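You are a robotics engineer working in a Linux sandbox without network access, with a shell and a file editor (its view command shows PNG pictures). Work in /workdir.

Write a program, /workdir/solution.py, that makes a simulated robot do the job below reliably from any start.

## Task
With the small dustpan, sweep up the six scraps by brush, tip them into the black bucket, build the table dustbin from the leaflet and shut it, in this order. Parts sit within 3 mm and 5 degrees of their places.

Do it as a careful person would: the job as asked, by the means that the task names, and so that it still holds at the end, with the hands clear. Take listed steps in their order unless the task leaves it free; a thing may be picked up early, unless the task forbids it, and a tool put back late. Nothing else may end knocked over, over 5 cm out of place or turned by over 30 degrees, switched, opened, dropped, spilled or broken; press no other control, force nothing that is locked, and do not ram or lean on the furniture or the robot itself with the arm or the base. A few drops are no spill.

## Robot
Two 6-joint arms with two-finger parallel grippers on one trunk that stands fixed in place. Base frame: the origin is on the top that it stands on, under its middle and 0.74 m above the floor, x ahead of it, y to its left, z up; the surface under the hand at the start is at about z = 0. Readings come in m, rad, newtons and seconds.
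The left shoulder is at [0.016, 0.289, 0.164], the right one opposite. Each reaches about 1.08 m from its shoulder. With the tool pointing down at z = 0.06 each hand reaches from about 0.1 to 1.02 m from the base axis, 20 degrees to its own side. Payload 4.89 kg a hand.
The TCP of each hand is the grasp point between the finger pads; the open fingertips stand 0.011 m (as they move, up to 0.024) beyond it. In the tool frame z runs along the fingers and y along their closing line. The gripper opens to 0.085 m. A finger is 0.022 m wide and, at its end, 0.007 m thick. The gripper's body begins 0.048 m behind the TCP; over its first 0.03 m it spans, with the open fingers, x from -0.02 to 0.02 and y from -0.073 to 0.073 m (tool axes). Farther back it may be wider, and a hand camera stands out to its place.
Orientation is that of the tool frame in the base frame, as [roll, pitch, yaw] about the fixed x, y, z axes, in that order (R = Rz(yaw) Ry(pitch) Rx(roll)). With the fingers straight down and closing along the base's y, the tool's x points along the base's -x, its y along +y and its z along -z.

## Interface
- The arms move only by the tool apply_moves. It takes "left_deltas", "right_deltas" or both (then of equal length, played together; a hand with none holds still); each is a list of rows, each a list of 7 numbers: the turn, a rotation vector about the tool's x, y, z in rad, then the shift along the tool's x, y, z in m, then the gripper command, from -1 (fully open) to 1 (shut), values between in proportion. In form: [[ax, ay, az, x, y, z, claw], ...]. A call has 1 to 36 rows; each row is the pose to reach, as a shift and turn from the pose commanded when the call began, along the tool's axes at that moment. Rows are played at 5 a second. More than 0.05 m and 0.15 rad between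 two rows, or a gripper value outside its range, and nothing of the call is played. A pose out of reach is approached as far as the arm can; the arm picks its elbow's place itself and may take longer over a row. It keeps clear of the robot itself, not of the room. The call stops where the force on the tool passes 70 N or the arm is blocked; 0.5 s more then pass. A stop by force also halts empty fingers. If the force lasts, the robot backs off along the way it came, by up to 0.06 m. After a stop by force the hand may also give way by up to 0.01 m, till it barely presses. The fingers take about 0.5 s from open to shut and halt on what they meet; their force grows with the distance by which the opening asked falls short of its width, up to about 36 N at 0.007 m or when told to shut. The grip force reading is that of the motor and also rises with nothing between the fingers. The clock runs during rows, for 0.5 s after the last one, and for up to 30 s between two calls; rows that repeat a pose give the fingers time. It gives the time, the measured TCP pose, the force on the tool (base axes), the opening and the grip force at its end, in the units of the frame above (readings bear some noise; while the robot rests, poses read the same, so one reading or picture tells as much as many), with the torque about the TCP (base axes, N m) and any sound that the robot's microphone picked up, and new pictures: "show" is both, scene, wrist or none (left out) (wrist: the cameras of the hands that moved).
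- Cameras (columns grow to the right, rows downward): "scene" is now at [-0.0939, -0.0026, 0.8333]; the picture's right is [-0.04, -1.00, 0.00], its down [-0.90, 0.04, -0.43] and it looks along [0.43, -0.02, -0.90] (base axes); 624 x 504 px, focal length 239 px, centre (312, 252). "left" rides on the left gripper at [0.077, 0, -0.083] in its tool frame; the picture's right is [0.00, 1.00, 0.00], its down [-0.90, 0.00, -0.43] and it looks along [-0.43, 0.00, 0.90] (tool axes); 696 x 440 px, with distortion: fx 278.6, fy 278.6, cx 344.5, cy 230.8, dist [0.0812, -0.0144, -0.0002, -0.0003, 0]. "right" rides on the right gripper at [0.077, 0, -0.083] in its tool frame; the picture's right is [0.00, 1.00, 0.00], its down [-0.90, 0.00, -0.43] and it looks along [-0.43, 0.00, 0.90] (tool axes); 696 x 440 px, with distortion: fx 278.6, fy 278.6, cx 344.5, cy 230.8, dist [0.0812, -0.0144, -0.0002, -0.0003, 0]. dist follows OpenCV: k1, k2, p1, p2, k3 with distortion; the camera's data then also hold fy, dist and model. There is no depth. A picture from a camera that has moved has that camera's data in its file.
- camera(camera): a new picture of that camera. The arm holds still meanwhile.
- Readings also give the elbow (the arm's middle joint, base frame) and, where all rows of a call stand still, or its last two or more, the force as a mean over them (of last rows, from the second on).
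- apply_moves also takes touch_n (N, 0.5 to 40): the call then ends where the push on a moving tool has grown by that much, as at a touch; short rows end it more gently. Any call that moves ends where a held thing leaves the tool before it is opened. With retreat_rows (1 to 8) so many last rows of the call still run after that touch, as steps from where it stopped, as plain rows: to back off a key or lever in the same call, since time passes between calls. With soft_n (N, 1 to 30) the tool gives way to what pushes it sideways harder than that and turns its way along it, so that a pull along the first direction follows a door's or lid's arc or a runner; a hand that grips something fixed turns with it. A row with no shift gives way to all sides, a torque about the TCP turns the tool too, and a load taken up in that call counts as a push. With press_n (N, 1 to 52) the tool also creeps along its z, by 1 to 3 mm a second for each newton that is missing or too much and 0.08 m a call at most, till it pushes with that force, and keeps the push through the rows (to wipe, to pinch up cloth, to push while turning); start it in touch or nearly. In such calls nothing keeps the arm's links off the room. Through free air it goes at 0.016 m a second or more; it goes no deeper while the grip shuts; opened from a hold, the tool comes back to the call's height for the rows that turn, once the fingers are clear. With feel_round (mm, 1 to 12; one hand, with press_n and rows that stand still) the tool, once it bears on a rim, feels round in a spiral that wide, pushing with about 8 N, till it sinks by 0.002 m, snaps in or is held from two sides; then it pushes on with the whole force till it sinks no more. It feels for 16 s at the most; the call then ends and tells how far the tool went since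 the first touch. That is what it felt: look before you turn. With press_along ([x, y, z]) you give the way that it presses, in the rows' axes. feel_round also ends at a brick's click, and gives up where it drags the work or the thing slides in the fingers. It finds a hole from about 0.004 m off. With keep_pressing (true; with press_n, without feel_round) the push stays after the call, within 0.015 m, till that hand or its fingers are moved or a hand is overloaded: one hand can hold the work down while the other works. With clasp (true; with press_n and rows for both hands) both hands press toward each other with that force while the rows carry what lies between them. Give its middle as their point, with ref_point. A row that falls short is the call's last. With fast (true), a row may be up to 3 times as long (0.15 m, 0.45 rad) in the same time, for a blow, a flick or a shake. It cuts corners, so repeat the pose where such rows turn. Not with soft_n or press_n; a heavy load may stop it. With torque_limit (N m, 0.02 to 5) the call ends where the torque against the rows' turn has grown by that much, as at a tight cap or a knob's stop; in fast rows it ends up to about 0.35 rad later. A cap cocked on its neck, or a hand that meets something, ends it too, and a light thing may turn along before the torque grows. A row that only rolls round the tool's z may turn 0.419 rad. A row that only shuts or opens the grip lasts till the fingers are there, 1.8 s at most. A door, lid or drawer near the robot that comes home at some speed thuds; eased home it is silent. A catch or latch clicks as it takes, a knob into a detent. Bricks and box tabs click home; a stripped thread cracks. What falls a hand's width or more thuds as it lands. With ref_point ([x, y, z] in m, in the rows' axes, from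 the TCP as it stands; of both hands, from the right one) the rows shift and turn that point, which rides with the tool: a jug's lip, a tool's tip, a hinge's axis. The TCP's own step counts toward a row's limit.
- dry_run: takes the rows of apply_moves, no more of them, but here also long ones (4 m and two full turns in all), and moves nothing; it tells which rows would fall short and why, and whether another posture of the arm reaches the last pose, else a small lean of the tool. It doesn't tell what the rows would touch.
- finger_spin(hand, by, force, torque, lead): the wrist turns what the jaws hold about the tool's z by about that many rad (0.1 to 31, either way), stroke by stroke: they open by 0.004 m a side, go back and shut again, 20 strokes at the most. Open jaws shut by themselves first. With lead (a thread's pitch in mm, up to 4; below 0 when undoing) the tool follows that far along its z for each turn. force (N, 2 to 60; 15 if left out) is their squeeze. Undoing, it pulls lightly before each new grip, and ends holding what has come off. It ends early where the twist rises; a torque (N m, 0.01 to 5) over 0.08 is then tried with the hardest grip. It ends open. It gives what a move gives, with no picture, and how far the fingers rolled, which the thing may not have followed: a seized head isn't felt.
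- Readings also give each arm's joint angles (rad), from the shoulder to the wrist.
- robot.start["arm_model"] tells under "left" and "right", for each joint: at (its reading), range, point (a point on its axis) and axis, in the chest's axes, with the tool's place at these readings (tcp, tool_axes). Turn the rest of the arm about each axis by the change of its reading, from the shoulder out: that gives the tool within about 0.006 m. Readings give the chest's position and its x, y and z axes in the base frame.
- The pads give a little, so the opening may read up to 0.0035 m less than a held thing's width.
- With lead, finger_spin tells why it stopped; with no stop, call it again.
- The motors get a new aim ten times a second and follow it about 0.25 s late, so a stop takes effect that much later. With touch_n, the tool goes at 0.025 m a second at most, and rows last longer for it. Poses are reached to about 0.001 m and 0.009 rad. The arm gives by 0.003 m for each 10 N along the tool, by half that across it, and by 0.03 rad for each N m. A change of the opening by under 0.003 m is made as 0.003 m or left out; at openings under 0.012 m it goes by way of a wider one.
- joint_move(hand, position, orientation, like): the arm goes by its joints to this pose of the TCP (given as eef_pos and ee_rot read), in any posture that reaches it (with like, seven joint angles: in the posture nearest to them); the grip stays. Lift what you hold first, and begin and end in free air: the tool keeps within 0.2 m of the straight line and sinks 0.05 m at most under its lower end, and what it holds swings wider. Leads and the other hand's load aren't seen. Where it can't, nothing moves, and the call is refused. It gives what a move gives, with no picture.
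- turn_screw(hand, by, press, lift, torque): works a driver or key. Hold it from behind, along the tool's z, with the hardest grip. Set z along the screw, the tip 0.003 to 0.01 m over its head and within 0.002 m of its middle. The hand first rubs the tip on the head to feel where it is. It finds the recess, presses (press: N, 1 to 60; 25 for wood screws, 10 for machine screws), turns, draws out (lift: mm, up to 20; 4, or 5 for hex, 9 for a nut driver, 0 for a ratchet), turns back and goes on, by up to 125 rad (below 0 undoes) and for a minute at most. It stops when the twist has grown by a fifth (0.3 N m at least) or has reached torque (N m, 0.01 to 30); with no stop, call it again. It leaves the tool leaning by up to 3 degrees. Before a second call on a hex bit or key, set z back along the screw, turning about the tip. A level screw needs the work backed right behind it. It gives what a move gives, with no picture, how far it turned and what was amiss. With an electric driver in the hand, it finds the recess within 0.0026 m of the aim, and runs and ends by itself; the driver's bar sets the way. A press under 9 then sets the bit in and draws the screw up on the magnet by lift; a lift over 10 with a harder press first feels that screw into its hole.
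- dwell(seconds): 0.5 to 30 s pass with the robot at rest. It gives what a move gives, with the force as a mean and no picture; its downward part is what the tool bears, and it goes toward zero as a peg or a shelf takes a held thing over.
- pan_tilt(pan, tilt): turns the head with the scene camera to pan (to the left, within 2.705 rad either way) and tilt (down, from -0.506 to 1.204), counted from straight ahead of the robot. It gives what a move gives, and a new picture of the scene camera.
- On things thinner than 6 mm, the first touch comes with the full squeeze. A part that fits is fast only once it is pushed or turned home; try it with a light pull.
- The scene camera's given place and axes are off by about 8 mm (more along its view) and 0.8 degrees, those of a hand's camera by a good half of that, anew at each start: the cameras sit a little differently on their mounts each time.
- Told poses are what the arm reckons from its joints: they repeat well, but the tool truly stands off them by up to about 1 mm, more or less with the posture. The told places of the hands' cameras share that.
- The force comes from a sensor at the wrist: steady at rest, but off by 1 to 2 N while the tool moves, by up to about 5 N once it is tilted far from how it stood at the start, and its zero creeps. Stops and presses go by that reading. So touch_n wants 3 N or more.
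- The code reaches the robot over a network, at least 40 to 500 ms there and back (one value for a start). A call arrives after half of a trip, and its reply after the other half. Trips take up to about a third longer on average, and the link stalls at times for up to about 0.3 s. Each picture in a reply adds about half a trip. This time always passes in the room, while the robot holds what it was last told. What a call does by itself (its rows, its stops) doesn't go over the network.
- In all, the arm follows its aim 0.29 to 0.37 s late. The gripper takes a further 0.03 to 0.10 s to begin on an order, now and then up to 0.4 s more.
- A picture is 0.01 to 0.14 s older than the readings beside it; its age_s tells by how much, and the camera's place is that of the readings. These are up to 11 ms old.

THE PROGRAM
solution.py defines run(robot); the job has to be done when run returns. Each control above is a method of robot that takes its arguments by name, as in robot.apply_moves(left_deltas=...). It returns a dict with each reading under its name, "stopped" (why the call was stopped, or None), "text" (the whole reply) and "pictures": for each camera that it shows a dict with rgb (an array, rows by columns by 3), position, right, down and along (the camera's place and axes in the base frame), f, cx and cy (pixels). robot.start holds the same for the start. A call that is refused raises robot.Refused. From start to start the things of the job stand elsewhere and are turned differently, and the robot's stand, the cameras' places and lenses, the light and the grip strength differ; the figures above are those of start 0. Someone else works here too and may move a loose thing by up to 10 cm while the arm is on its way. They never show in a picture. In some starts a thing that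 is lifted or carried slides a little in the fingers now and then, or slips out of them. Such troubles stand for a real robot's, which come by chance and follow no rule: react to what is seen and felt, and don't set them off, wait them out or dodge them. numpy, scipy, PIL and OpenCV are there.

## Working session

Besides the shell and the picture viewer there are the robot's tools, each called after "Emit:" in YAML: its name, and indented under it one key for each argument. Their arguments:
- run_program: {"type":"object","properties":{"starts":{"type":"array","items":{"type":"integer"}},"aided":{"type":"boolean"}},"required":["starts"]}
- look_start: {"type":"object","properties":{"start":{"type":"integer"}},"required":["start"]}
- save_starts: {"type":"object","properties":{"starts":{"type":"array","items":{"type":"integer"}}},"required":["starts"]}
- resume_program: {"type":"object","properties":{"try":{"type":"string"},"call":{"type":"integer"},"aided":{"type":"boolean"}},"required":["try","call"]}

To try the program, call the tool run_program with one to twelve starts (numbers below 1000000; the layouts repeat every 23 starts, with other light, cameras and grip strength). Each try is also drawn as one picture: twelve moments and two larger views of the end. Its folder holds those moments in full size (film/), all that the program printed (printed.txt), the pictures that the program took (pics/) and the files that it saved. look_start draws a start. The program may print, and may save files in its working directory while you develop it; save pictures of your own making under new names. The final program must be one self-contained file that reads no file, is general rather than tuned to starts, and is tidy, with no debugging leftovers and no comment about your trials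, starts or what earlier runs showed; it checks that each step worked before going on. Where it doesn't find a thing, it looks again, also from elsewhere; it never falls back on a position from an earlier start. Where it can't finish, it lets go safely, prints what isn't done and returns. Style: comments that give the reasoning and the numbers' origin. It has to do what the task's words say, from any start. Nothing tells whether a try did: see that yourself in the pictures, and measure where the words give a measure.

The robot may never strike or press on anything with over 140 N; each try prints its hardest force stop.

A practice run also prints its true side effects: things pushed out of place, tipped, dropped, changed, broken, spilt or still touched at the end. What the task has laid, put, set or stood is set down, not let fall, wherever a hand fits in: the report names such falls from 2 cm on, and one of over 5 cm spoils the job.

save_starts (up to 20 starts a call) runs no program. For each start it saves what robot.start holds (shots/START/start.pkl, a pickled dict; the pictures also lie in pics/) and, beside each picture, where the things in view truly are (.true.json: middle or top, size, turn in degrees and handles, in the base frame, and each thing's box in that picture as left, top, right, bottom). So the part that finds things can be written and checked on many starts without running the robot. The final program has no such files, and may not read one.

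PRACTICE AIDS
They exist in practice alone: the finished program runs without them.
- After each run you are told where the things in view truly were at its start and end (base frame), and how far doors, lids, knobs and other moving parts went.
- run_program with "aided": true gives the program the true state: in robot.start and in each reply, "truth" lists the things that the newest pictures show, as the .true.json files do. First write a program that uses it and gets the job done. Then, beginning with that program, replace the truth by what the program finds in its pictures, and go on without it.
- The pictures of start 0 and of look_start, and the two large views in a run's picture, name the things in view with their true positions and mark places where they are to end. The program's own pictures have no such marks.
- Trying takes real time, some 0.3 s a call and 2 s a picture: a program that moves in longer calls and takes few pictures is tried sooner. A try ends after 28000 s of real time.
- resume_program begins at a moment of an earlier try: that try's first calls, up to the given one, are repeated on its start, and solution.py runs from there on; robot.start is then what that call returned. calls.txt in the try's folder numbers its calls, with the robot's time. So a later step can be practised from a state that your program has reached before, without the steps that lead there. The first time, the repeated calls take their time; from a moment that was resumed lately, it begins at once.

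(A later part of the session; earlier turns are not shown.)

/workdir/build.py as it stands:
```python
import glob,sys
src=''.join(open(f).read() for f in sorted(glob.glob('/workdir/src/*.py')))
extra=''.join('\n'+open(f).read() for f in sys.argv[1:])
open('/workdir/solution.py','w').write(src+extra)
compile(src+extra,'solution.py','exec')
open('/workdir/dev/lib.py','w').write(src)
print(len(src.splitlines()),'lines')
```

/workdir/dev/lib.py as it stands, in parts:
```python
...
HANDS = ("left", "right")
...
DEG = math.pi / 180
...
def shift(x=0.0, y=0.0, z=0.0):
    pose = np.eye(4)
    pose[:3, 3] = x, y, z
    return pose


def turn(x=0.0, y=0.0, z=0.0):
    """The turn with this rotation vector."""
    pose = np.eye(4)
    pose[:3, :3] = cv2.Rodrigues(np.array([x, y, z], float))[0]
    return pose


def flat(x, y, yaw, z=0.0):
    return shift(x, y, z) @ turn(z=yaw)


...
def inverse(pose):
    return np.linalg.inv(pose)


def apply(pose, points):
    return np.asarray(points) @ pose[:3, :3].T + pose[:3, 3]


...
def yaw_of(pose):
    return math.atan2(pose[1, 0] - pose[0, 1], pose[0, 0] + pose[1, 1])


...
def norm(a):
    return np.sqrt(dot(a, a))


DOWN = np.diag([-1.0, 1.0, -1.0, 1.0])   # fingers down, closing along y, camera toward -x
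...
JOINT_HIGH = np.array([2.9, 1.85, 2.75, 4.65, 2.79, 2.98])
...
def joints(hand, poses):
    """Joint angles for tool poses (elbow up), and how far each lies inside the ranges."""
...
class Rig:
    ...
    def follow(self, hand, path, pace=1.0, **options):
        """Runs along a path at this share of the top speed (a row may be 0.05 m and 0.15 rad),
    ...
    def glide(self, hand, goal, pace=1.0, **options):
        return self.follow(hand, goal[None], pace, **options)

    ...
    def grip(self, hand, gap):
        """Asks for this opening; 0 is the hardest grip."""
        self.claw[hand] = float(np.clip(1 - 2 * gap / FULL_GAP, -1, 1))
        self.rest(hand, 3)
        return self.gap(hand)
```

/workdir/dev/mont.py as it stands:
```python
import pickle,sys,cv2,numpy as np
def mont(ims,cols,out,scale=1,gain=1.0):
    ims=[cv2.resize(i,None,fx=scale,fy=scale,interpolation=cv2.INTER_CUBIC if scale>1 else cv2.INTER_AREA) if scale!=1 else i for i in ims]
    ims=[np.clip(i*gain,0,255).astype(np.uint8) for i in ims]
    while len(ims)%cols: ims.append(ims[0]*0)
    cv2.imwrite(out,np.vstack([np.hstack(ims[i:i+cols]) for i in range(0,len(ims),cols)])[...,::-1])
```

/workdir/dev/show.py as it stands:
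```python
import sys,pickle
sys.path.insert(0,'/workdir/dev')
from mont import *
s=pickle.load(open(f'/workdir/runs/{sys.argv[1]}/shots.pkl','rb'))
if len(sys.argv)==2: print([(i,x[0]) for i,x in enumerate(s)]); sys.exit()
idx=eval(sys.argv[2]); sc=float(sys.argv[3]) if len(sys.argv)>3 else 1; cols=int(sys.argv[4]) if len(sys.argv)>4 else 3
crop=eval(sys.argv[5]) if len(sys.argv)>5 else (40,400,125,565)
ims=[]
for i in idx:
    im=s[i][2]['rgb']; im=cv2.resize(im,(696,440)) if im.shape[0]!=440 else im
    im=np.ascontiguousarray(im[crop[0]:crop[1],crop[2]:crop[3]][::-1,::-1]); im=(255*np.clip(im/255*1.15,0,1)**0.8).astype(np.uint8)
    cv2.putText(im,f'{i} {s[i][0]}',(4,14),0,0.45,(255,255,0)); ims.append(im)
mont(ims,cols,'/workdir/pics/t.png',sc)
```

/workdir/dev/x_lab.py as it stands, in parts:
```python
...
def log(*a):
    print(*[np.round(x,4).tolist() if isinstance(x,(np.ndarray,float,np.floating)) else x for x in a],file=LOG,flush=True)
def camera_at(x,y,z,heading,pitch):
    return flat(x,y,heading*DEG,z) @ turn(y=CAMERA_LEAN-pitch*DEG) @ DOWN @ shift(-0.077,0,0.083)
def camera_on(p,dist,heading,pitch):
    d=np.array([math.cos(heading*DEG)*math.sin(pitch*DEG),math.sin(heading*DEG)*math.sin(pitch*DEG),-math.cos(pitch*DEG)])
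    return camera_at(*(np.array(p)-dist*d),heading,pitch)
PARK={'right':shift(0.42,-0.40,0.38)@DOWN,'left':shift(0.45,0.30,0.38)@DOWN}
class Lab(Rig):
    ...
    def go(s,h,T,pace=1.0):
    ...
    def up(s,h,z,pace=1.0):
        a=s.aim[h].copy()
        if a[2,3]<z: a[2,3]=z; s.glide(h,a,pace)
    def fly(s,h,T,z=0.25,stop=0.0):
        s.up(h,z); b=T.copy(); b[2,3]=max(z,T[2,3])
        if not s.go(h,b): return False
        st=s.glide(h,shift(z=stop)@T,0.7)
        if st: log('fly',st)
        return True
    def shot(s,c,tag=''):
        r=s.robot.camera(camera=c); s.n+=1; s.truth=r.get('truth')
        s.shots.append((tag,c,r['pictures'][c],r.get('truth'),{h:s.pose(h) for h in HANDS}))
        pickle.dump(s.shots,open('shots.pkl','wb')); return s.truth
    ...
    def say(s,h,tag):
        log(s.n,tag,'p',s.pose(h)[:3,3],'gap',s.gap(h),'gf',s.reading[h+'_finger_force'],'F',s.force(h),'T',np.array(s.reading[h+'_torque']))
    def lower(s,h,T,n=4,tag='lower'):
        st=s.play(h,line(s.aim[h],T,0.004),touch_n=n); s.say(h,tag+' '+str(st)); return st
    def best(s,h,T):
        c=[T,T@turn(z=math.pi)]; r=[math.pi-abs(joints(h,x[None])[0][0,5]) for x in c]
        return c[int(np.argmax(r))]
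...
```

```bash
cd /workdir; ./lg | cut -c1-220| head -50; python3 dev/show.py 017_start0
```

```text
1.0
11 grip comb p [0.4463, -0.1169, 0.0297] gap 0.03 gf 35.9 F [-0.1, -0.7, 0.8] T [0.1, -0.03, 0.02]
   truth brush comb [0.453, -0.117, 0.312] 1.0 1 [0.301, 0.323] 
   truth lid collar [0.197, -0.031, 0.158] 5.0 0 [0.14, 0.176] 
   truth brush comb [0.287, -0.012, 0.181] 5.0 1 [0.17, 0.193] 
17 lower TOUCH p [0.2805, -0.0122, 0.1759] gap 0.03 gf 36.4 F [-0.2, -0.3, 1.3] T [0.07, -0.08, 0.01]
   truth lid collar [0.197, -0.032, 0.158] 5.0 0 [0.14, 0.176] 
   truth brush comb [0.287, -0.012, 0.158] 5.0 1 [0.146, 0.169] 
19 press 5 None p [0.28, -0.0121, 0.1759] gap 0.03 gf 36.1 F [-0.3, -1.1, 3.3] T [0.13, -0.05, 0.01]
   truth brush comb [0.287, -0.011, 0.158] 5.0 1 [0.146, 0.169] 
21 press 10 None p [0.2803, -0.0123, 0.1757] gap 0.03 gf 36.0 F [-0.6, 0.0, 10.1] T [0.12, 0.01, 0.01]
   truth brush comb [0.287, -0.012, 0.157] 5.0 0 [0.146, 0.168] 
23 press 15 None p [0.2805, -0.0118, 0.1753] gap 0.03 gf 35.7 F [-0.1, -0.7, 15.2] T [0.15, -0.03, 0.01]
   truth brush comb [0.287, -0.011, 0.157] 5.0 0 [0.146, 0.168] 
   TEXT 25 heard: snap, pop
25 press 20 None p [0.2808, -0.012, 0.1745] gap 0.03 gf 35.9 F [0.7, -3.8, 20.3] T [0.08, 0.09, 0.04]
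   extra ['heard: snap, pop']
   truth brush comb [0.287, -0.011, 0.156] 5.0 0 [0.145, 0.167] 
   truth lid collar [0.197, -0.032, 0.158] 5.0 0 [0.14, 0.176] 
   truth brush comb [0.287, -0.012, 0.156] 5.0 0 [0.145, 0.167] 
-1.0
33 grip hook p [0.449, -0.2256, 0.0241] gap 0.03 gf 36.1 F [-1.0, 1.1, 3.6] T [0.21, -0.09, 0.04]
   truth brush hook [0.458, -0.224, 0.311] -180.0 0 [0.299, 0.323] 
   truth lid collar [0.197, -0.032, 0.158] 5.0 0 [0.14, 0.176] 
   truth brush hook [0.104, -0.028, 0.18] 5.0 1 [0.167, 0.192] 
39 lower TOUCH p [0.113, -0.0261, 0.1703] gap 0.03 gf 35.4 F [-0.3, -0.1, 1.7] T [0.05, -0.06, 0.01]
   truth lid collar [0.197, -0.032, 0.158] 5.0 0 [0.14, 0.176] 
   truth brush hook [0.104, -0.027, 0.158] 5.0 1 [0.146, 0.171] 
41 press 5 None p [0.113, -0.0263, 0.1702] gap 0.03 gf 35.8 F [-0.5, -0.9, 5.7] T [0.06, -0.04, 0.0]
   truth brush hook [0.104, -0.027, 0.158] 5.0 1 [0.146, 0.171] 
43 press 10 None p [0.113, -0.0264, 0.1701] gap 0.03 gf 36.1 F [-0.8, 0.4, 8.1] T [0.12, -0.01, 0.01]
   truth brush hook [0.104, -0.027, 0.158] 5.0 0 [0.146, 0.17] 
   TEXT 45 heard: snap
45 press 15 None p [0.1125, -0.0263, 0.1691] gap 0.03 gf 35.9 F [-2.1, -0.9, 13.4] T [0.14, -0.12, 0.01]
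   extra ['heard: snap']
   truth brush hook [0.104, -0.027, 0.157] 5.0 0 [0.145, 0.169] 
   truth lid collar [0.197, -0.032, 0.158] 5.0 0 [0.14, 0.176] 
   truth brush hook [0.104, -0.027, 0.157] 5.0 0 [0.145, 0.169] 
[(0, 'comb held'), (1, 'comb over'), (2, 'comb down'), (3, 'pressed'), (4, 'pressed'), (5, 'pressed'), (6, 'pressed'), (7, 'comb on'), (8, 'hook held'), (9, 'hook over'), (10, 'hook down'), (11, 'pressed'), (12, 'pressed'), (13, 'pressed'), (14, 'hook on'), (15, 'clips')]
```

```bash
cd /workdir; python3 dev/show.py 017_start0 "[0,1,2,7,9,10,14,15]" 1.05 4 "(80,400,125,565)"; python3 -c "
import cv2,glob
f=sorted(glob.glob('runs/017_start0/film/*'));print(f)
import numpy as np
a=cv2.imread('pics/t.png'); b=np.hstack([cv2.resize(cv2.imread(x),(462,373)) for x in f[8:12]]); cv2.imwrite('pics/t.png',np.vstack([a,b]))"; tail -22 runs/017_start0/calls.txt | tr '\n' ';'
```

```text
['runs/017_start0/film/00_348s.png', 'runs/017_start0/film/01_370s.png', 'runs/017_start0/film/02_370s.png', 'runs/017_start0/film/03_391s.png', 'runs/017_start0/film/04_414s.png', 'runs/017_start0/film/05_414s.png', 'runs/017_start0/film/06_436s.png', 'runs/017_start0/film/07_436s.png', 'runs/017_start0/film/08_460s.png', 'runs/017_start0/film/09_484s.png', 'runs/017_start0/film/10_484s.png', 'runs/017_start0/film/11_486s.png']
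259 449.7 s apply_moves;260 449.7 s camera;261 455.7 s apply_moves;262 457.6 s apply_moves;263 457.7 s camera;264 459.9 s apply_moves;265 459.9 s camera;266 462.3 s apply_moves;267 462.4 s camera;268 464.8 s apply_moves;269 464.8 s camera;270 467.2 s apply_moves;271 467.3 s camera;272 469.3 s apply_moves;273 471.2 s apply_moves;274 471.3 s camera;275 472.3 s apply_moves;276 478.2 s apply_moves;277 479.1 s apply_moves;278 484.5 s apply_moves;279 486.2 s apply_moves;280 486.3 s camera;
```

View /workdir/pics/t.png

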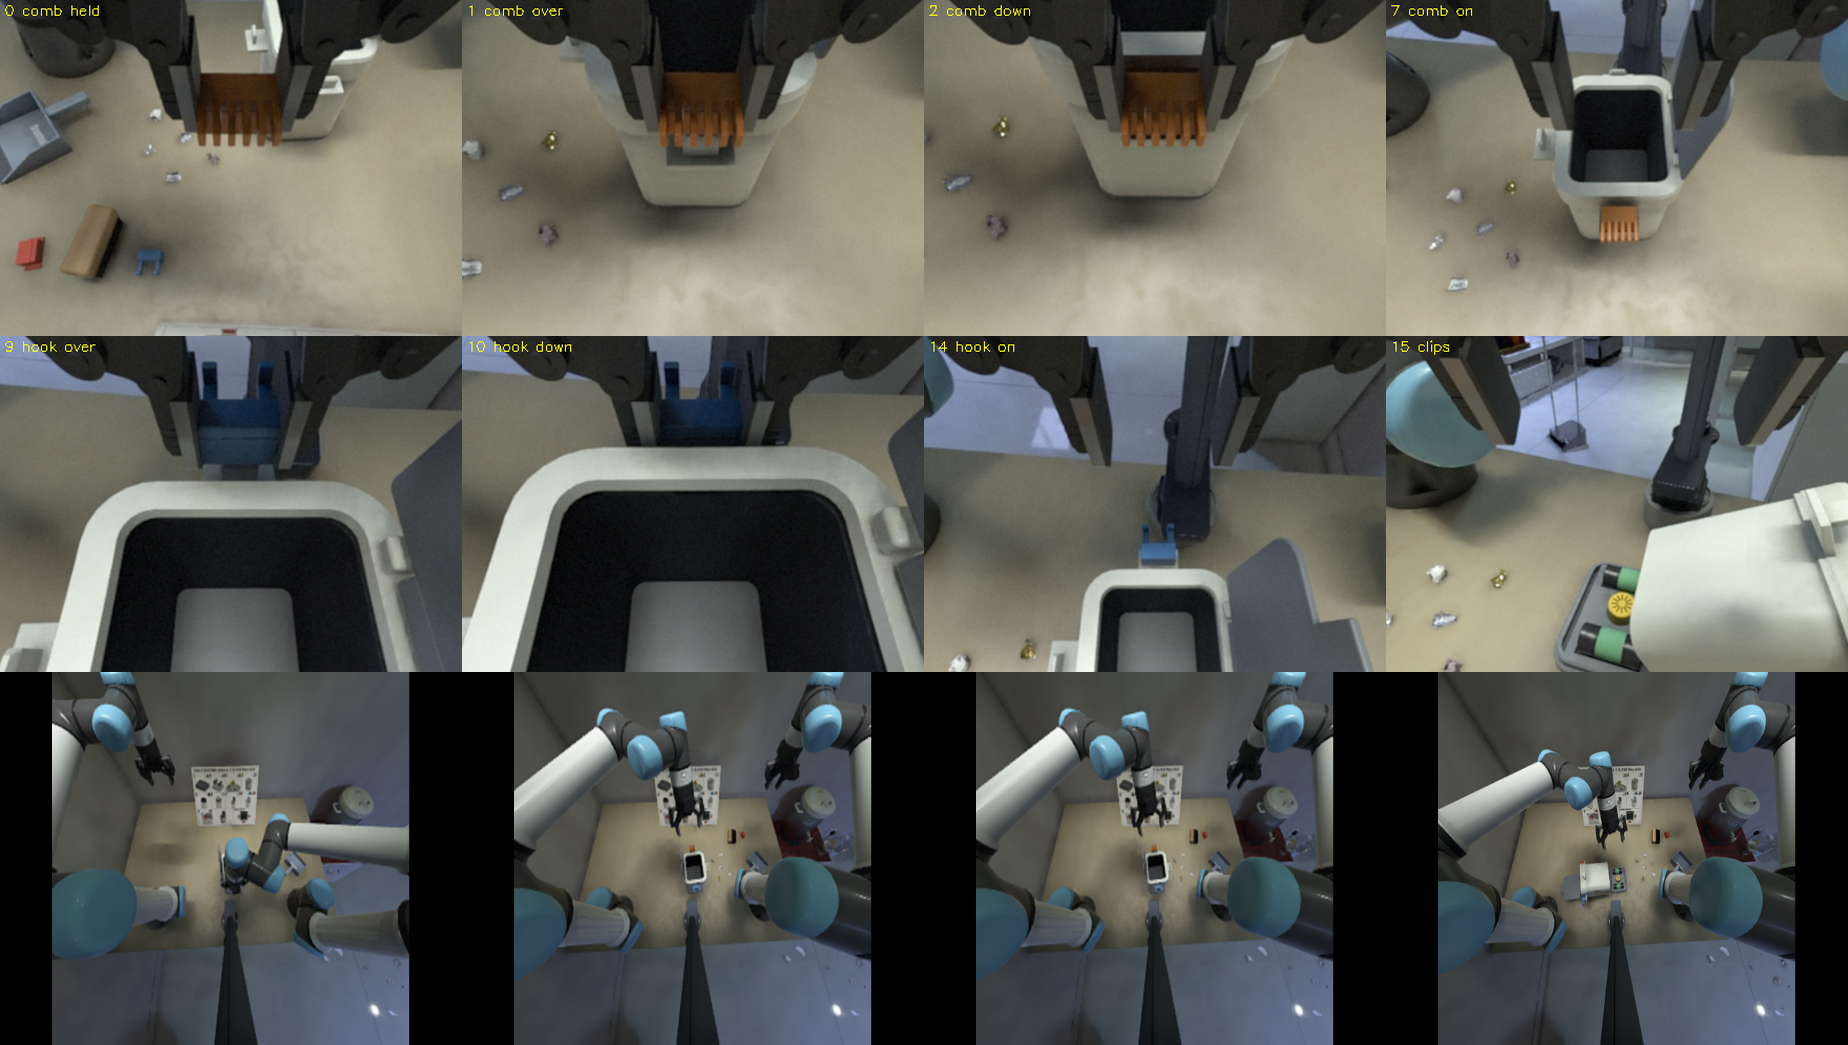

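```bash
cd /workdir
cat plotlay.py
```

```text
import json,glob,cv2,numpy as np,pickle
tiles=[]
S=380
for s in range(23):
    th={}
    for c in ['scene','left','right']:
        d=json.load(open(f'shots/{s}/pics/000_{c}.true.json'))
        for t in d['things']:
            th[(t['name'],tuple(t['centre']))]=t
    im=np.full((330,520,3),255,np.uint8)
    P=lambda x,y:(int(260-y*S*0.95),int(310-x*S*0.95))
    for y in(.42,-.42): cv2.circle(im,P(.06,y),int(.075*S),(200,150,50),-1)
    cv2.circle(im,P(0,0),4,(0,0,0),-1)
    names=set()
    for (n,c),t in th.items():
        if 'size' not in t:
            if 'lid' in n: cv2.circle(im,P(*c[:2]),3,(0,0,255),-1)
            continue
        names.add(n)
        a=np.radians(t['yaw']);R=np.array([[np.cos(a),-np.sin(a)],[np.sin(a),np.cos(a)]])
        sx,sy=t['size'][0]/2,t['size'][1]/2
        pts=np.array([P(*(np.array(c[:2])+R@np.array(q))) for q in [(sx,sy),(-sx,sy),(-sx,-sy),(sx,-sy)]])
        col={'brush comb':(0,140,255),'brush hook':(255,80,0),'label clip':(0,0,255),'charcoal pod':(0,200,220),'small bag roll':(0,160,0),'liner hoop':(0,160,0),'hand brush':(40,80,140),'small dustpan':(200,100,100)}.get(n,(0,0,0))
        cv2.polylines(im,[pts],True,col,1,cv2.LINE_AA)
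        ax=np.array([0,sy]) if n=='small dustpan' else np.array([sx,0])
        cv2.line(im,P(*c[:2]),P(*(np.array(c[:2])+R@ax)),col,1)
        if t['tilt'] not in (0,) and n!='label clip' or (n=='label clip' and t['tilt']!=90): print(s,n,t)
        if t['size'][0]>.1 and n not in('leaflet',): cv2.putText(im,n.split()[-1][:4],P(*c[:2]),0,.35,(0,0,0))
    cv2.putText(im,str(s),(5,20),0,.7,(0,0,0),2)
    tiles.append(im)
    st=pickle.load(open(f'shots/{s}/start.pkl','rb'))
    print(s,len(th),[ (th[k]['centre'],th[k]['yaw']) for k in th if k[0] in('leaflet','hand brush')], st['left_eef_pos'],st['right_eef_pos'],round(st['pictures']['scene']['f']),round(st['pictures']['left']['f']),round(st['pictures']['right']['f']), st['pictures']['left']['rgb'].shape)
tiles.append(tiles[0]*0)
cv2.imwrite('pics/lay.png',np.vstack([np.hstack(tiles[i*4:i*4+4]) for i in range(6)]))
```

View /workdir/pics/lay.png

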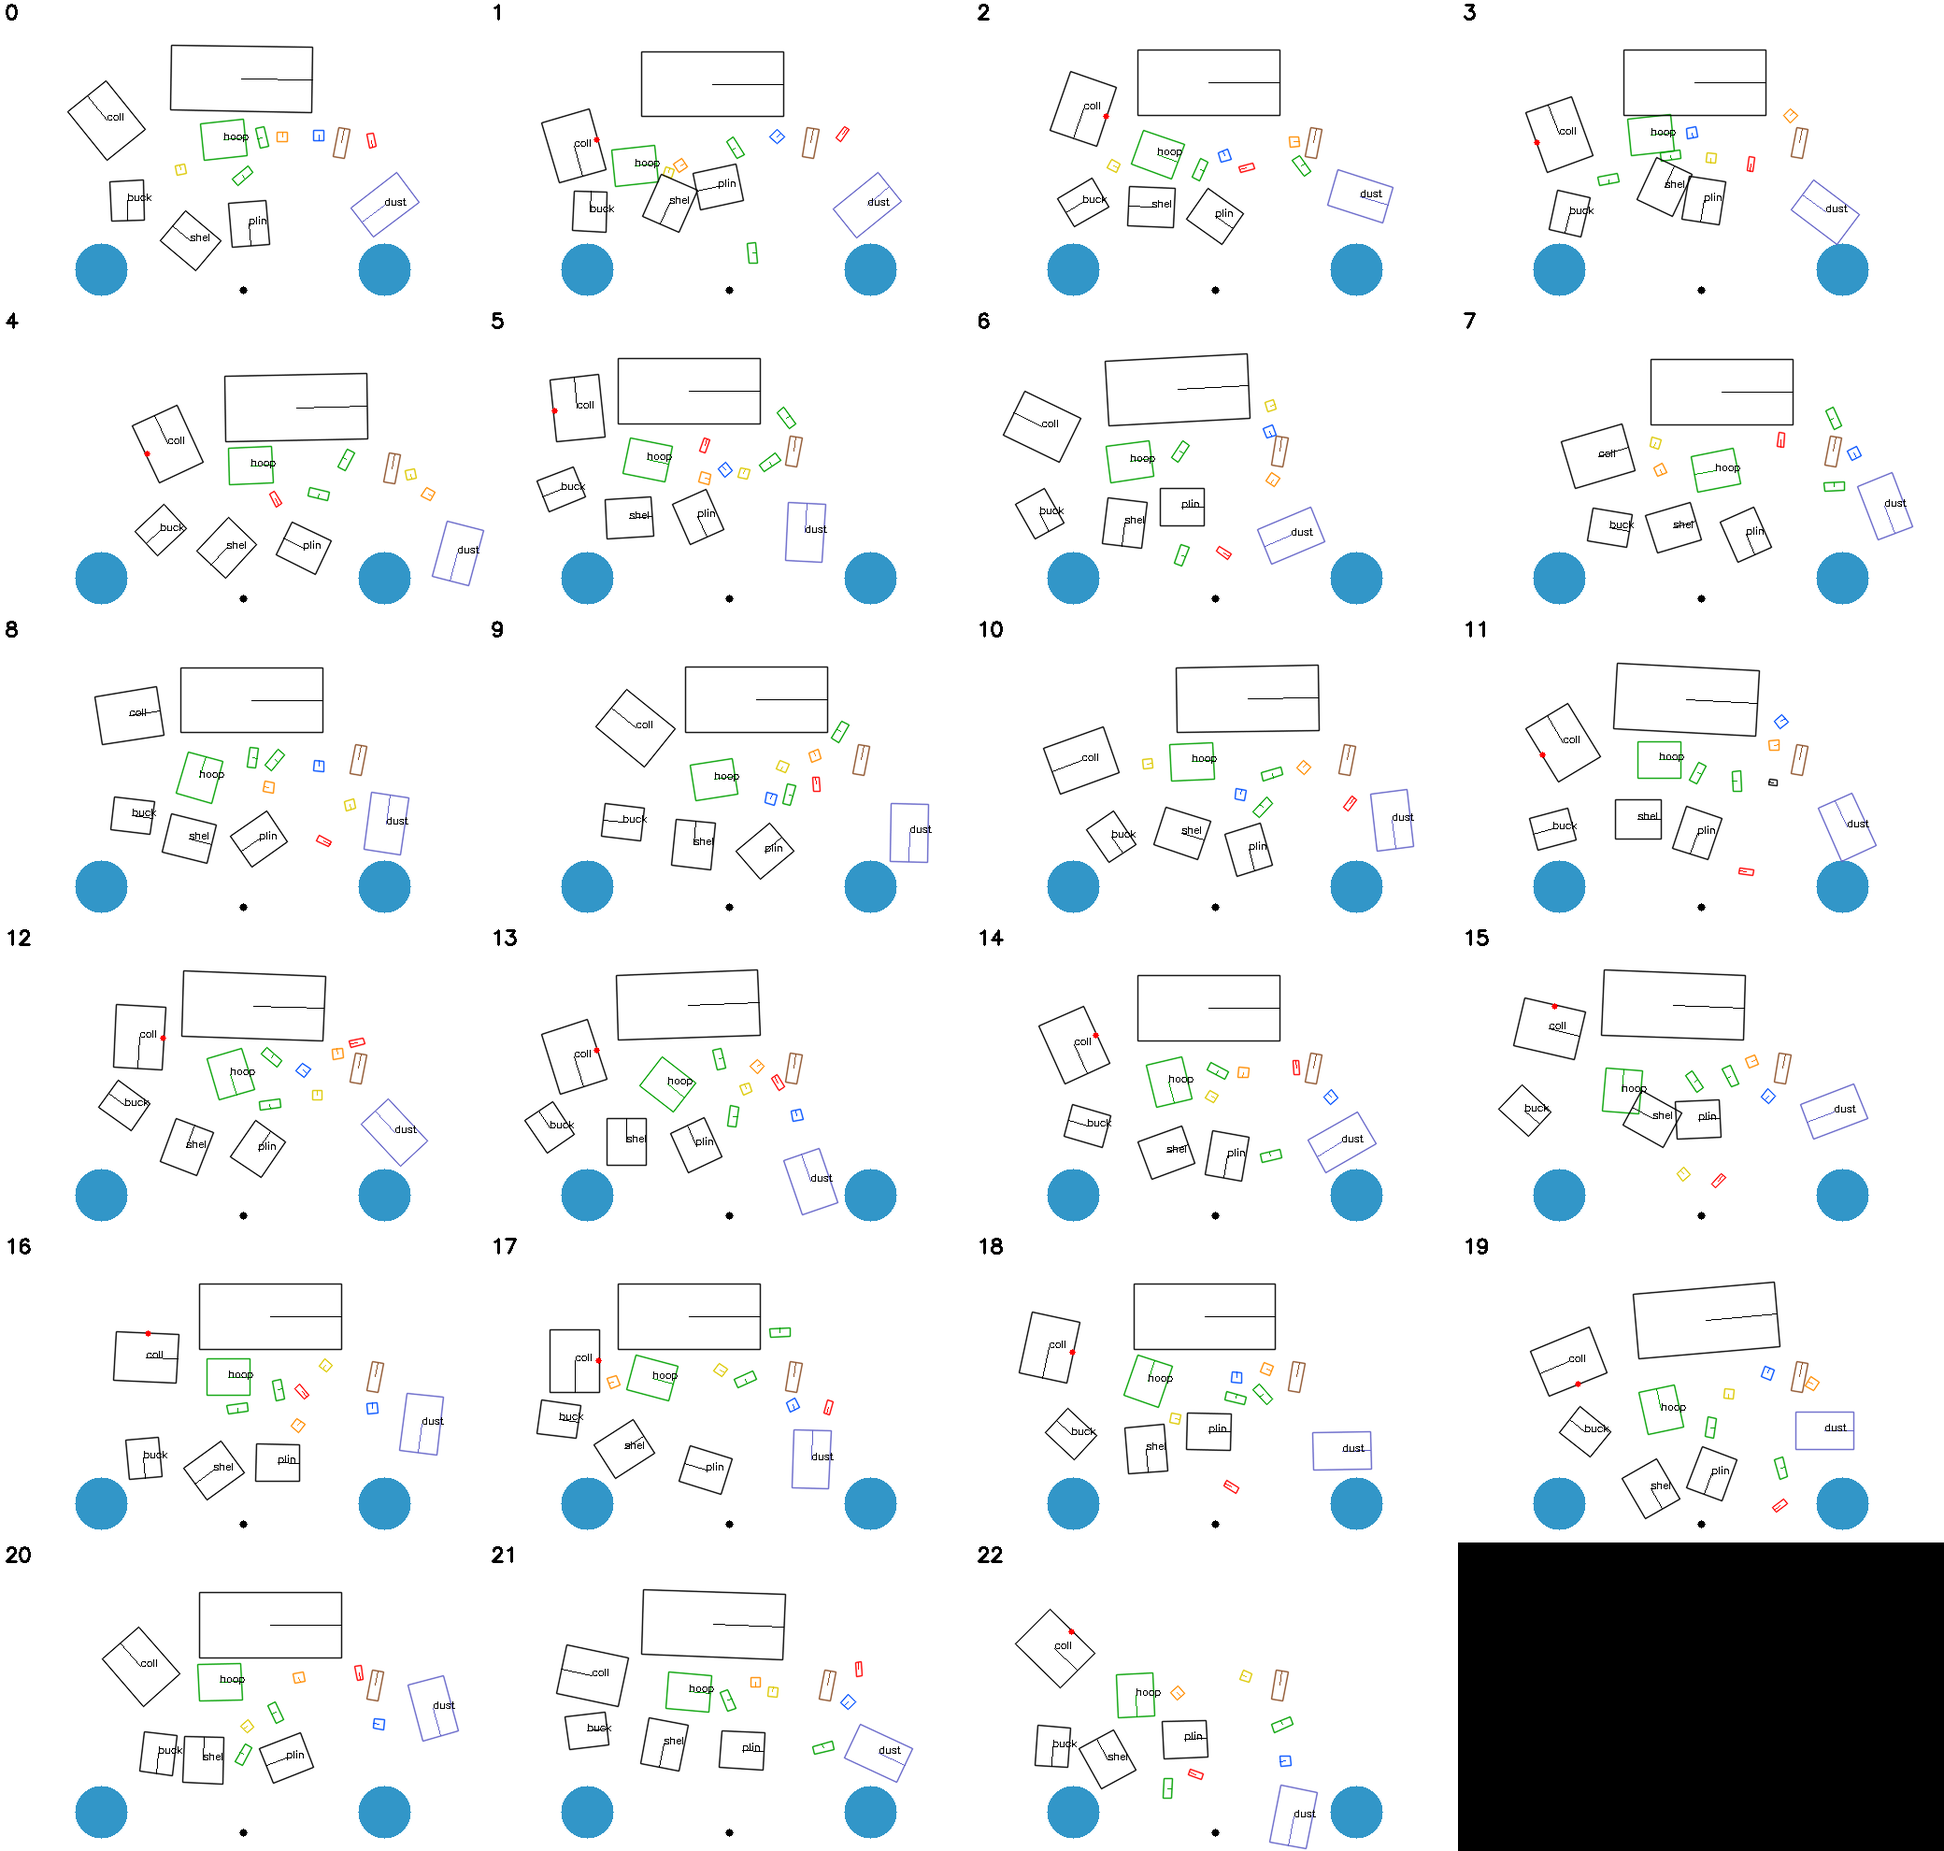

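```bash
cd /workdir; cat > dev/x_a.py <<'E'
def run(robot):
    L=Lab(robot); h='right'
    for k in HANDS: L.up(k,0.34)
    L.go('left',PARK['left'])
    P0=flat(0.251,-0.421,37*DEG); P1=flat(0.31,-0.305-0.0855,math.pi)
    for G in (shift(0.054,-0.005,0.04+0.024-0.02)@DOWN@turn(z=s*math.pi/2) for s in (1,-1)):
        log(joints(h,np.array([P0@G,P1@G]))[1])
        if joints(h,np.array([P0@G,P1@G]))[1].min()>-0.02: break
    JOINT_HIGH[2]=2.78
    L.grip(h,0.02); L.fly(h,P0@G,0.15); L.grip(h,0); L.say(h,'grip pan'); L.up(h,0.12); L.say(h,'up'); L.shot(h,'pan held'); L.tr('pan')
    L.fly(h,P1@G,0.12,0.012); L.lower(h,shift(z=-0.005)@P1@G); L.grip(h,0.02); L.up(h,0.15); L.shot(h,'pan put'); L.tr('pan')
    B=flat(0.435,-0.292,-10*DEG); G=shift(z=0.055)@DOWN; T=L.best(h,B@G)
    L.grip(h,0.046); L.fly(h,T,0.15); L.grip(h,0); L.say(h,'grip brush'); L.up(h,0.15); L.say(h,'up'); L.shot(h,'brush held'); L.tr('brush','bristles')
    L.grip('left',0.085); L.fly('left',camera_on((0.28,-0.25,0.0),0.38,-100,50),0.33)
    lip=np.array([0.31,-0.305])
    for i in range(7):
        tr=L.shot('left','before'); S=np.array([t['centre'] for t in tr if 'crumb' in t['name'] or 'wrapper' in t['name']]); log(S); L.tr('pan')
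        out=[s[:2] for s in S if s[1]>lip[1]-0.022]
        if not out: break
        s=max(out,key=lambda s:abs(s[0]-lip[0]))
        if abs(s[0]-lip[0])>0.032: goal=np.array([lip[0]+np.sign(s[0]-lip[0])*0.02,min(s[1],-0.2)]); into=False
        else: s=np.array([lip[0],max(o[1] for o in out)]); goal=lip+[0,-0.045]; into=True
        d=(goal-s)/norm(goal-s); yaw=math.atan2(d[1],d[0])+math.pi/2
        pose=lambda p,z:flat(p[0],p[1],yaw,0.0555+z)@DOWN
        A=L.best(h,pose(s-0.035*d,0)); F=inverse(pose(s-0.035*d,0))@A
        if not L.fly(h,A,0.11): continue
        if into:
            L.glide(h,pose(lip-0.015*d,0)@F,0.25); L.say(h,'at lip'); L.shot('left','at lip'); L.tr('bristles')
            L.follow(h,np.array([pose(lip+0.008*d,0.0035)@F,pose(lip+0.03*d,0.0035)@F]),0.25); L.say(h,'in'); L.shot('left','in'); L.tr('bristles')
        else: L.glide(h,pose(goal-0.022*d,0)@F,0.25); L.say(h,'pushed')
        L.up(h,0.11)
    L.fly(h,T,0.15,0.01); L.lower(h,shift(z=-0.005)@T); L.grip(h,0.046); L.up(h,0.15); L.shot('left','brush back'); L.tr('brush')
E
python3 build.py dev/x_lab.py dev/x_a.py
```

```text
313 lines
```

Emit:
run_program:
  starts: [0]
  aided: true

```text
start 0: the program ran to its end; ended at 60 s after 40 calls; force stops 0; side effects: none; picture: runs/018_start0/film.png
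truly, at the start (base frame, m): small dustpan middle [0.251, -0.421, 0.02], turned 37.0 degrees; black bucket middle [0.264, 0.343, 0.057], turned -178.0 degrees; bin plinth middle [0.195, -0.018, 0.011], turned -175.0 degrees; small bag roll middle [0.338, 0.001, 0.013], turned -141.0 degrees; small bag roll middle [0.451, -0.056, 0.013], turned 103.0 degrees; charcoal pod middle [0.357, 0.184, 0.012], turned 12.0 degrees; liner hoop middle [0.444, 0.058, 0.006], turned -84.0 degrees; bin shell middle [0.146, 0.156, 0.069], turned 50.0 degrees; lid collar middle [0.502, 0.404, 0.018], turned 39.0 degrees; brush comb middle [0.453, -0.117, 0.011], turned 1.0 degrees; brush hook middle [0.458, -0.225, 0.012], turned 180.0 degrees; label clip middle [0.443, -0.381, 0.009], turned -169.0 degrees; hand brush middle [0.435, -0.292, 0.042], turned -10.0 degrees; bristles middle [0.433, -0.301, 0.015], turned to -0.0 degrees (shut -45.0, open 45.0); bristles middle [0.436, -0.284, 0.015], turned to -0.0 degrees (shut -45.0, open 45.0); leaflet middle [0.625, 0.004, 0.133], turned -91.0 degrees
truly, at the end (base frame, m): small dustpan middle [0.292, -0.416, 0.02], turned -102.0 degrees; black bucket middle [0.264, 0.343, 0.057], turned -178.0 degrees; bin plinth middle [0.195, -0.018, 0.011], turned -175.0 degrees; small bag roll middle [0.338, 0.001, 0.013], turned -141.0 degrees; small bag roll middle [0.451, -0.056, 0.013], turned 103.0 degrees; charcoal pod middle [0.357, 0.184, 0.012], turned 12.0 degrees; liner hoop middle [0.444, 0.058, 0.006], turned -84.0 degrees; bin shell middle [0.146, 0.156, 0.069], turned 50.0 degrees; lid collar middle [0.502, 0.404, 0.018], turned 39.0 degrees; brush comb middle [0.453, -0.117, 0.011], turned 1.0 degrees; brush hook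 middle [0.458, -0.225, 0.012], turned 180.0 degrees; label clip middle [0.443, -0.381, 0.009], turned -169.0 degrees; hand brush middle [0.435, -0.291, 0.042], turned -10.0 degrees; bristles middle [0.434, -0.299, 0.015], turned to 0.1 degrees (shut -45.0, open 45.0); bristles middle [0.437, -0.283, 0.015], turned to -0.0 degrees (shut -45.0, open 45.0); torn wrapper corner middle [0.329, -0.357, 0.006], turned 71.0 degrees
truly, parts that move: bristles turns from -45 (shut) to 45 (open) degrees: -0 at the start, -0 to -0 on the way, -0 at the end; bristles turns from -45 (shut) to 45 (open) degrees: -0 at the start, -0 to -0 on the way, -0 at the end; table bin lid turns from 0 (shut) to 96 (open) degrees: 96 at the start, 96 to 96 on the way, 96 at the end; bristles turns from -45 (shut) to 45 (open) degrees: -0 at the start, -0 to -0 on the way, -0 at the end; bristles turns from -45 (shut) to 45 (open) degrees: -0.3 at the start, -0.3 to -0 on the way, -0 at the end; bristles turns from -45 (shut) to 45 (open) degrees: -0.6 at the start, -0.6 to 0.1 on the way, 0.1 at the end; bristles turns from -45 (shut) to 45 (open) degrees: -0.3 at the start, -0.3 to -0.2 on the way, -0.2 at the end; bristles turns from -45 (shut) to 45 (open) degrees: -0.2 at the start, -0.2 to -0.1 on the way, -0.1 at the end
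```

```bash
cd /workdir; ./lg | cut -c1-200| head -70; python3 dev/show.py 018_start0
```

```text
[-0.0149, -0.0798]
[-0.0149, -0.0798]
7 grip pan p [0.2974, -0.3923, 0.044] gap 0.003 gf 31.0 F [0.0, -0.7, 0.6] T [0.09, 0.0, 0.01]
8 up p [0.2975, -0.3919, 0.1195] gap 0.003 gf 31.2 F [-0.5, 0.0, -0.6] T [0.02, -0.1, 0.0]
   truth small dustpan [0.252, -0.42, 0.095] 37.0 0 [0.075, 0.115] 
   TEXT 10 right hand out of reach, approached as far as the arm can: row 21 (row 21: the arm would meet the robot's body; short by 0.002 m and 0.175 rad)
SHORT right 0.014 1.2582
   TEXT 11 right hand out of reach, approached as far as the arm can: row 2 (row 2: the arm would meet the robot's body; short by 0.006 m and 0.105 rad)
SHORT right 0.0648 1.2582
   TEXT 12 right hand out of reach, approached as far as the arm can: row 1 (row 1: the arm would meet the robot's body; short by 0.004 m and 0.052 rad)
SHORT right 0.0815 1.2582
12 lower None p [0.2696, -0.3887, 0.1193] gap 0.003 gf 30.8 F [0.6, 0.4, -0.3] T [-0.07, 0.07, 0.0]
   truth small dustpan [0.297, -0.333, 0.02] -103.0 0 [0.0, 0.04] 
19 grip brush p [0.4349, -0.2912, 0.0564] gap 0.034 gf 36.0 F [0.1, -0.6, 1.1] T [0.07, -0.02, 0.02]
20 up p [0.4341, -0.291, 0.151] gap 0.034 gf 36.6 F [-0.3, -0.4, -1.2] T [0.06, -0.07, 0.0]
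   truth brush comb [0.453, -0.117, 0.011] 1.0 0 [0.0, 0.022] 
   truth brush hook [0.458, -0.225, 0.012] 180.0 0 [0.0, 0.024] 
   truth hand brush [0.434, -0.291, 0.137] -10.0 1 [0.125, 0.149] 
   truth bristles [0.436, -0.283, 0.11] None None None {'name': 'bristles', 'centre': [0.436, -0.283, 0.11], 'moves': 'turns', 'axis': [0.98, -0.17, 0.0], 'pivot': [0.436, -0.283, 0.125], 'now': -0.2,
   truth bristles [0.433, -0.299, 0.11] None None None {'name': 'bristles', 'centre': [0.433, -0.299, 0.11], 'moves': 'turns', 'axis': [0.98, -0.17, 0.0], 'pivot': [0.433, -0.299, 0.125], 'now': -0.2,
[[0.329, -0.209, 0.006]]
   truth small dustpan [0.297, -0.333, 0.02] -103.0 0 [0.0, 0.04] 
28 at lip p [0.3101, -0.2892, 0.0567] gap 0.034 gf 35.6 F [-0.8, 1.0, 0.2] T [-0.07, -0.13, 0.0]
   truth bristles [0.31, -0.296, 0.016] None None None {'name': 'bristles', 'centre': [0.31, -0.296, 0.016], 'moves': 'turns', 'axis': [1.0, 0.0, 0.0], 'pivot': [0.31, -0.298, 0.03], 'now': 7.5, 'shut
   truth bristles [0.31, -0.281, 0.016] None None None {'name': 'bristles', 'centre': [0.31, -0.281, 0.016], 'moves': 'turns', 'axis': [1.0, 0.0, 0.0], 'pivot': [0.31, -0.281, 0.03], 'now': -0.1, 'shu
30 in p [0.3104, -0.3348, 0.0601] gap 0.034 gf 35.9 F [0.3, 0.4, -0.4] T [-0.04, 0.03, 0.0]
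   truth bristles [0.31, -0.342, 0.019] None None None {'name': 'bristles', 'centre': [0.31, -0.342, 0.019], 'moves': 'turns', 'axis': [1.0, 0.0, 0.0], 'pivot': [0.31, -0.343, 0.034], 'now': 3.1, 'shu
   truth bristles [0.31, -0.326, 0.019] None None None {'name': 'bristles', 'centre': [0.31, -0.326, 0.019], 'moves': 'turns', 'axis': [1.0, 0.0, 0.0], 'pivot': [0.31, -0.326, 0.034], 'now': -0.1, 'sh
[[0.285, -0.348, 0.006]]
   truth small dustpan [0.292, -0.416, 0.02] -102.0 0 [0.0, 0.04] 
37 lower TOUCH p [0.4351, -0.291, 0.0563] gap 0.034 gf 35.9 F [0.1, -0.1, 1.0] T [0.0, -0.04, 0.01]
   truth brush comb [0.453, -0.117, 0.011] 1.0 0 [0.0, 0.022] 
   truth brush hook [0.458, -0.225, 0.012] 180.0 0 [0.0, 0.024] 
   truth hand brush [0.435, -0.291, 0.042] -10.0 0 [0.03, 0.054] 
[(0, 'pan held'), (1, 'pan put'), (2, 'brush held'), (3, 'before'), (4, 'at lip'), (5, 'in'), (6, 'before'), (7, 'brush back')]
```

```bash
cd /workdir; cat > dev/x_a.py <<'E'
def run(robot):
    L=Lab(robot); h='right'
    for k in HANDS: L.up(k,0.34)
    L.go('left',PARK['left'])
    L.fly(h,camera_at(0.33,-0.28,0.35,0,5)); tr=L.shot(h,'look')
    get=lambda n:[flat(*t['centre'][:2],t['yaw']*DEG) for t in tr if n in t['name']][0]
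    P=get('dustpan')@shift(0,-0.0855)@turn(z=math.pi/2); B=get('hand brush'); log(P[:2,3],yaw_of(P)/DEG)
    G=shift(z=0.055)@DOWN; T=L.best(h,B@G)
    L.grip(h,0.046); L.fly(h,T,0.15); L.grip(h,0); L.up(h,0.15)
    L.grip('left',0.085); L.fly('left',camera_on((0.28,-0.30,0.0),0.40,-110,50),0.33)
    for i in range(7):
        L.fly(h,flat(0.36,-0.22,math.pi,0.25)@DOWN,0.25)
        tr=L.shot(h,'before'); P=get('dustpan')@shift(0,-0.0855)@turn(z=math.pi/2)
        S=apply(inverse(P),np.array([t['centre'] for t in tr if 'crumb' in t['name'] or 'wrapper' in t['name']])); log(np.round(S,3)); L.tr('pan')
        out=[s[:2] for s in S if s[0]<0.022]
        if not out: break
        s=max(out,key=lambda s:abs(s[1]))
        if abs(s[1])>0.03: goal=np.array([min(s[0]+0.03,-0.05),np.sign(s[1])*0.015]); into=False
        else: s=np.array([min(o[0] for o in out),0]); goal=np.array([0.045,0]); into=True
        d=(goal-s)/norm(goal-s); yaw=math.atan2(d[1],d[0])+math.pi/2
        pose=lambda p,z:P@flat(p[0],p[1],yaw,0.0565+z)@DOWN
        A=max((pose(s-0.035*d,0)@turn(z=a) for a in (0,math.pi)),key=lambda A:A[0,0]+0.3*A[1,0]); F=inverse(pose(s-0.035*d,0))@A
        if not L.fly(h,A,0.11): continue
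        if into:
            L.glide(h,pose(-0.015*d,0)@F,0.2); L.say(h,'at lip'); L.shot('left','at lip')
            L.follow(h,np.array([pose(0.008*d,0.0035)@F,pose(0.035*d,0.0035)@F]),0.2); L.say(h,'in'); L.shot('left','in')
        else: L.glide(h,pose(goal-0.022*d,0)@F,0.2); L.say(h,'pushed')
        L.up(h,0.11)
    L.fly(h,T,0.15,0.01); L.lower(h,shift(z=-0.005)@T); L.grip(h,0.046); L.up(h,0.15); L.shot('left','brush back')
E
python3 build.py dev/x_lab.py dev/x_a.py
```

```text
313 lines
```

Emit:
run_program:
  starts: [2]
  aided: true

```text
start 2: the program ran to its end; ended at 56 s after 42 calls; force stops 0; side effects: none; picture: runs/019_start2/film.png
truly, at the start (base frame, m): small dustpan middle [0.277, -0.431, 0.02], turned 163.0 degrees; black bucket middle [0.258, 0.391, 0.057], turned 120.0 degrees; bin plinth middle [0.218, 0.0, 0.011], turned -125.0 degrees; small bag roll middle [0.356, 0.044, 0.013], turned -116.0 degrees; small bag roll middle [0.367, -0.257, 0.013], turned -55.0 degrees; charcoal pod middle [0.367, 0.3, 0.012], turned -115.0 degrees; liner hoop middle [0.401, 0.17, 0.006], turned -110.0 degrees; bin shell middle [0.245, 0.188, 0.069], turned 87.0 degrees; lid collar middle [0.536, 0.39, 0.018], turned 161.0 degrees; brush comb middle [0.438, -0.235, 0.011], turned -85.0 degrees; brush hook middle [0.397, -0.028, 0.012], turned 20.0 degrees; label clip middle [0.361, -0.094, 0.009], turned 104.0 degrees; leaflet middle [0.614, 0.018, 0.133], turned -90.0 degrees; table bin lid middle [0.513, 0.323, 0.085], turned to 96.0 degrees (shut 0.0, open 96.0); hand brush middle [0.435, -0.292, 0.042], turned -10.0 degrees; bristles middle [0.433, -0.301, 0.015], turned to -0.0 degrees (shut -45.0, open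 45.0)
truly, at the end (base frame, m): small dustpan middle [0.277, -0.431, 0.02], turned 163.0 degrees; black bucket middle [0.258, 0.391, 0.057], turned 120.0 degrees; bin plinth middle [0.218, 0.0, 0.011], turned -125.0 degrees; small bag roll middle [0.356, 0.044, 0.013], turned -116.0 degrees; small bag roll middle [0.367, -0.257, 0.013], turned -55.0 degrees; charcoal pod middle [0.367, 0.3, 0.012], turned -115.0 degrees; liner hoop middle [0.401, 0.17, 0.006], turned -110.0 degrees; bin shell middle [0.245, 0.188, 0.069], turned 87.0 degrees; lid collar middle [0.536, 0.39, 0.018], turned 161.0 degrees; brush comb middle [0.438, -0.235, 0.011], turned -85.0 degrees; brush hook middle [0.397, -0.028, 0.012], turned 20.0 degrees; label clip middle [0.361, -0.094, 0.009], turned 104.0 degrees; hand brush middle [0.435, -0.291, 0.042], turned -10.0 degrees; bristles middle [0.434, -0.3, 0.015], turned to 0.0 degrees (shut -45.0, open 45.0); bristles middle [0.437, -0.283, 0.015], turned to -0.0 degrees (shut -45.0, open 45.0); torn wrapper corner middle [0.32, -0.201, 0.006], turned 78.0 degrees
truly, parts that move: table bin lid turns from 0 (shut) to 96 (open) degrees: 96 at the start, 96 to 96 on the way, 96 at the end; bristles turns from -45 (shut) to 45 (open) degrees: -0 at the start, -0.3 to -0 on the way, -0.1 at the end; bristles turns from -45 (shut) to 45 (open) degrees: -0 at the start, -0 to -0 on the way, -0 at the end; bristles turns from -45 (shut) to 45 (open) degrees: -0 at the start, -0 to -0 on the way, -0 at the end; bristles turns from -45 (shut) to 45 (open) degrees: -0.1 at the start, -0.1 to -0 on the way, -0 at the end; bristles turns from -45 (shut) to 45 (open) degrees: -0.1 at the start, -0.1 to -0 on the way, -0 at the end; bristles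 turns from -45 (shut) to 45 (open) degrees: -0 at the start, -0 to -0 on the way, -0 at the end; bristles turns from -45 (shut) to 45 (open) degrees: -0 at the start, -0 to -0 on the way, -0 at the end
```

```bash
cd /workdir; ./lg | cut -c1-200| head -50; python3 dev/show.py 019_start2
```

```text
[0.302, -0.3492] -107.0
[[-0.207, -0.061, 0.007]]
   truth small dustpan [0.277, -0.431, 0.02] 163.0 0 [0.0, 0.04] 
no path right [0.2815, -0.1062, 0.11] [0.5998, -0.1301, 2.3381, 2.208, 1.5708, 3.0422]
[[-0.207, -0.061, 0.007]]
   truth small dustpan [0.277, -0.431, 0.02] 163.0 0 [0.0, 0.04] 
no path right [0.2815, -0.1062, 0.11] [0.5998, -0.1301, 2.3381, 2.208, 1.5708, 3.0422]
[[-0.207, -0.061, 0.007]]
   truth small dustpan [0.277, -0.431, 0.02] 163.0 0 [0.0, 0.04] 
no path right [0.2815, -0.1062, 0.11] [0.5998, -0.1301, 2.3381, 2.208, 1.5708, 3.0422]
[[-0.207, -0.061, 0.007]]
   truth small dustpan [0.277, -0.431, 0.02] 163.0 0 [0.0, 0.04] 
no path right [0.2815, -0.1062, 0.11] [0.5998, -0.1301, 2.3381, 2.208, 1.5708, 3.0422]
[[-0.207, -0.061, 0.007]]
   truth small dustpan [0.277, -0.431, 0.02] 163.0 0 [0.0, 0.04] 
no path right [0.2815, -0.1062, 0.11] [0.5998, -0.1301, 2.3381, 2.208, 1.5708, 3.0422]
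[[-0.207, -0.061, 0.007]]
   truth small dustpan [0.277, -0.431, 0.02] 163.0 0 [0.0, 0.04] 
no path right [0.2815, -0.1062, 0.11] [0.5998, -0.1301, 2.3381, 2.208, 1.5708, 3.0422]
[[-0.207, -0.061, 0.007]]
   truth small dustpan [0.277, -0.431, 0.02] 163.0 0 [0.0, 0.04] 
no path right [0.2815, -0.1062, 0.11] [0.5998, -0.1301, 2.3381, 2.208, 1.5708, 3.0422]
39 lower TOUCH p [0.4352, -0.2918, 0.0603] gap 0.034 gf 32.4 F [0.2, 0.0, 1.1] T [-0.03, 0.03, 0.0]
[(0, 'look'), (1, 'before'), (2, 'before'), (3, 'before'), (4, 'before'), (5, 'before'), (6, 'before'), (7, 'before'), (8, 'brush back')]
```

```bash
cd /workdir; cat > dev/x_a.py <<'E'
def run(robot):
    L=Lab(robot); h='right'
    for k in HANDS: L.up(k,0.34)
    L.go('left',PARK['left'])
    P=flat(0.302,-0.3492,-107*DEG); B=flat(0.435,-0.292,-10*DEG)
    G=shift(z=0.055)@DOWN; T=B@G@turn(z=math.pi)
    L.grip(h,0.046); L.fly(h,T,0.15); L.grip(h,0); L.up(h,0.15); L.shot(h,'held'); L.tr('brush')
    L.grip('left',0.085); L.fly('left',camera_on((0.28,-0.30,0.0),0.36,-110,50),0.33)
    W=lambda x,y,yaw,z=0:flat(x,y,yaw*DEG+math.pi,0.057+z)@DOWN
    pose=lambda x,z:P@flat(x,0,-math.pi/2,0.057+z)@DOWN
    for k,start in enumerate((W(0.29,-0.115,0),W(0.20,-0.14,25),W(0.29,-0.2,0))):
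        L.fly(h,start,0.11); L.shot('left','start')
        L.follow(h,np.array([pose(-0.06,0),pose(-0.02,0)]) if k!=1 else np.array([W(0.235,-0.225,35),pose(-0.05,0),pose(-0.02,0)]),0.2); L.say(h,'at lip'); L.shot('left','at lip'); L.tr('pan')
        L.follow(h,np.array([pose(0.008,0.003),pose(0.035,0.003)]),0.2); L.say(h,'in'); L.shot('left','in'); L.tr('pan')
        L.up(h,0.14); L.shot(h,'after')
    L.fly(h,T,0.15,0.01); L.lower(h,shift(z=-0.005)@T); L.grip(h,0.046); L.up(h,0.15); L.shot('left','brush back')
E
python3 build.py dev/x_lab.py dev/x_a.py
```

```text
313 lines
```

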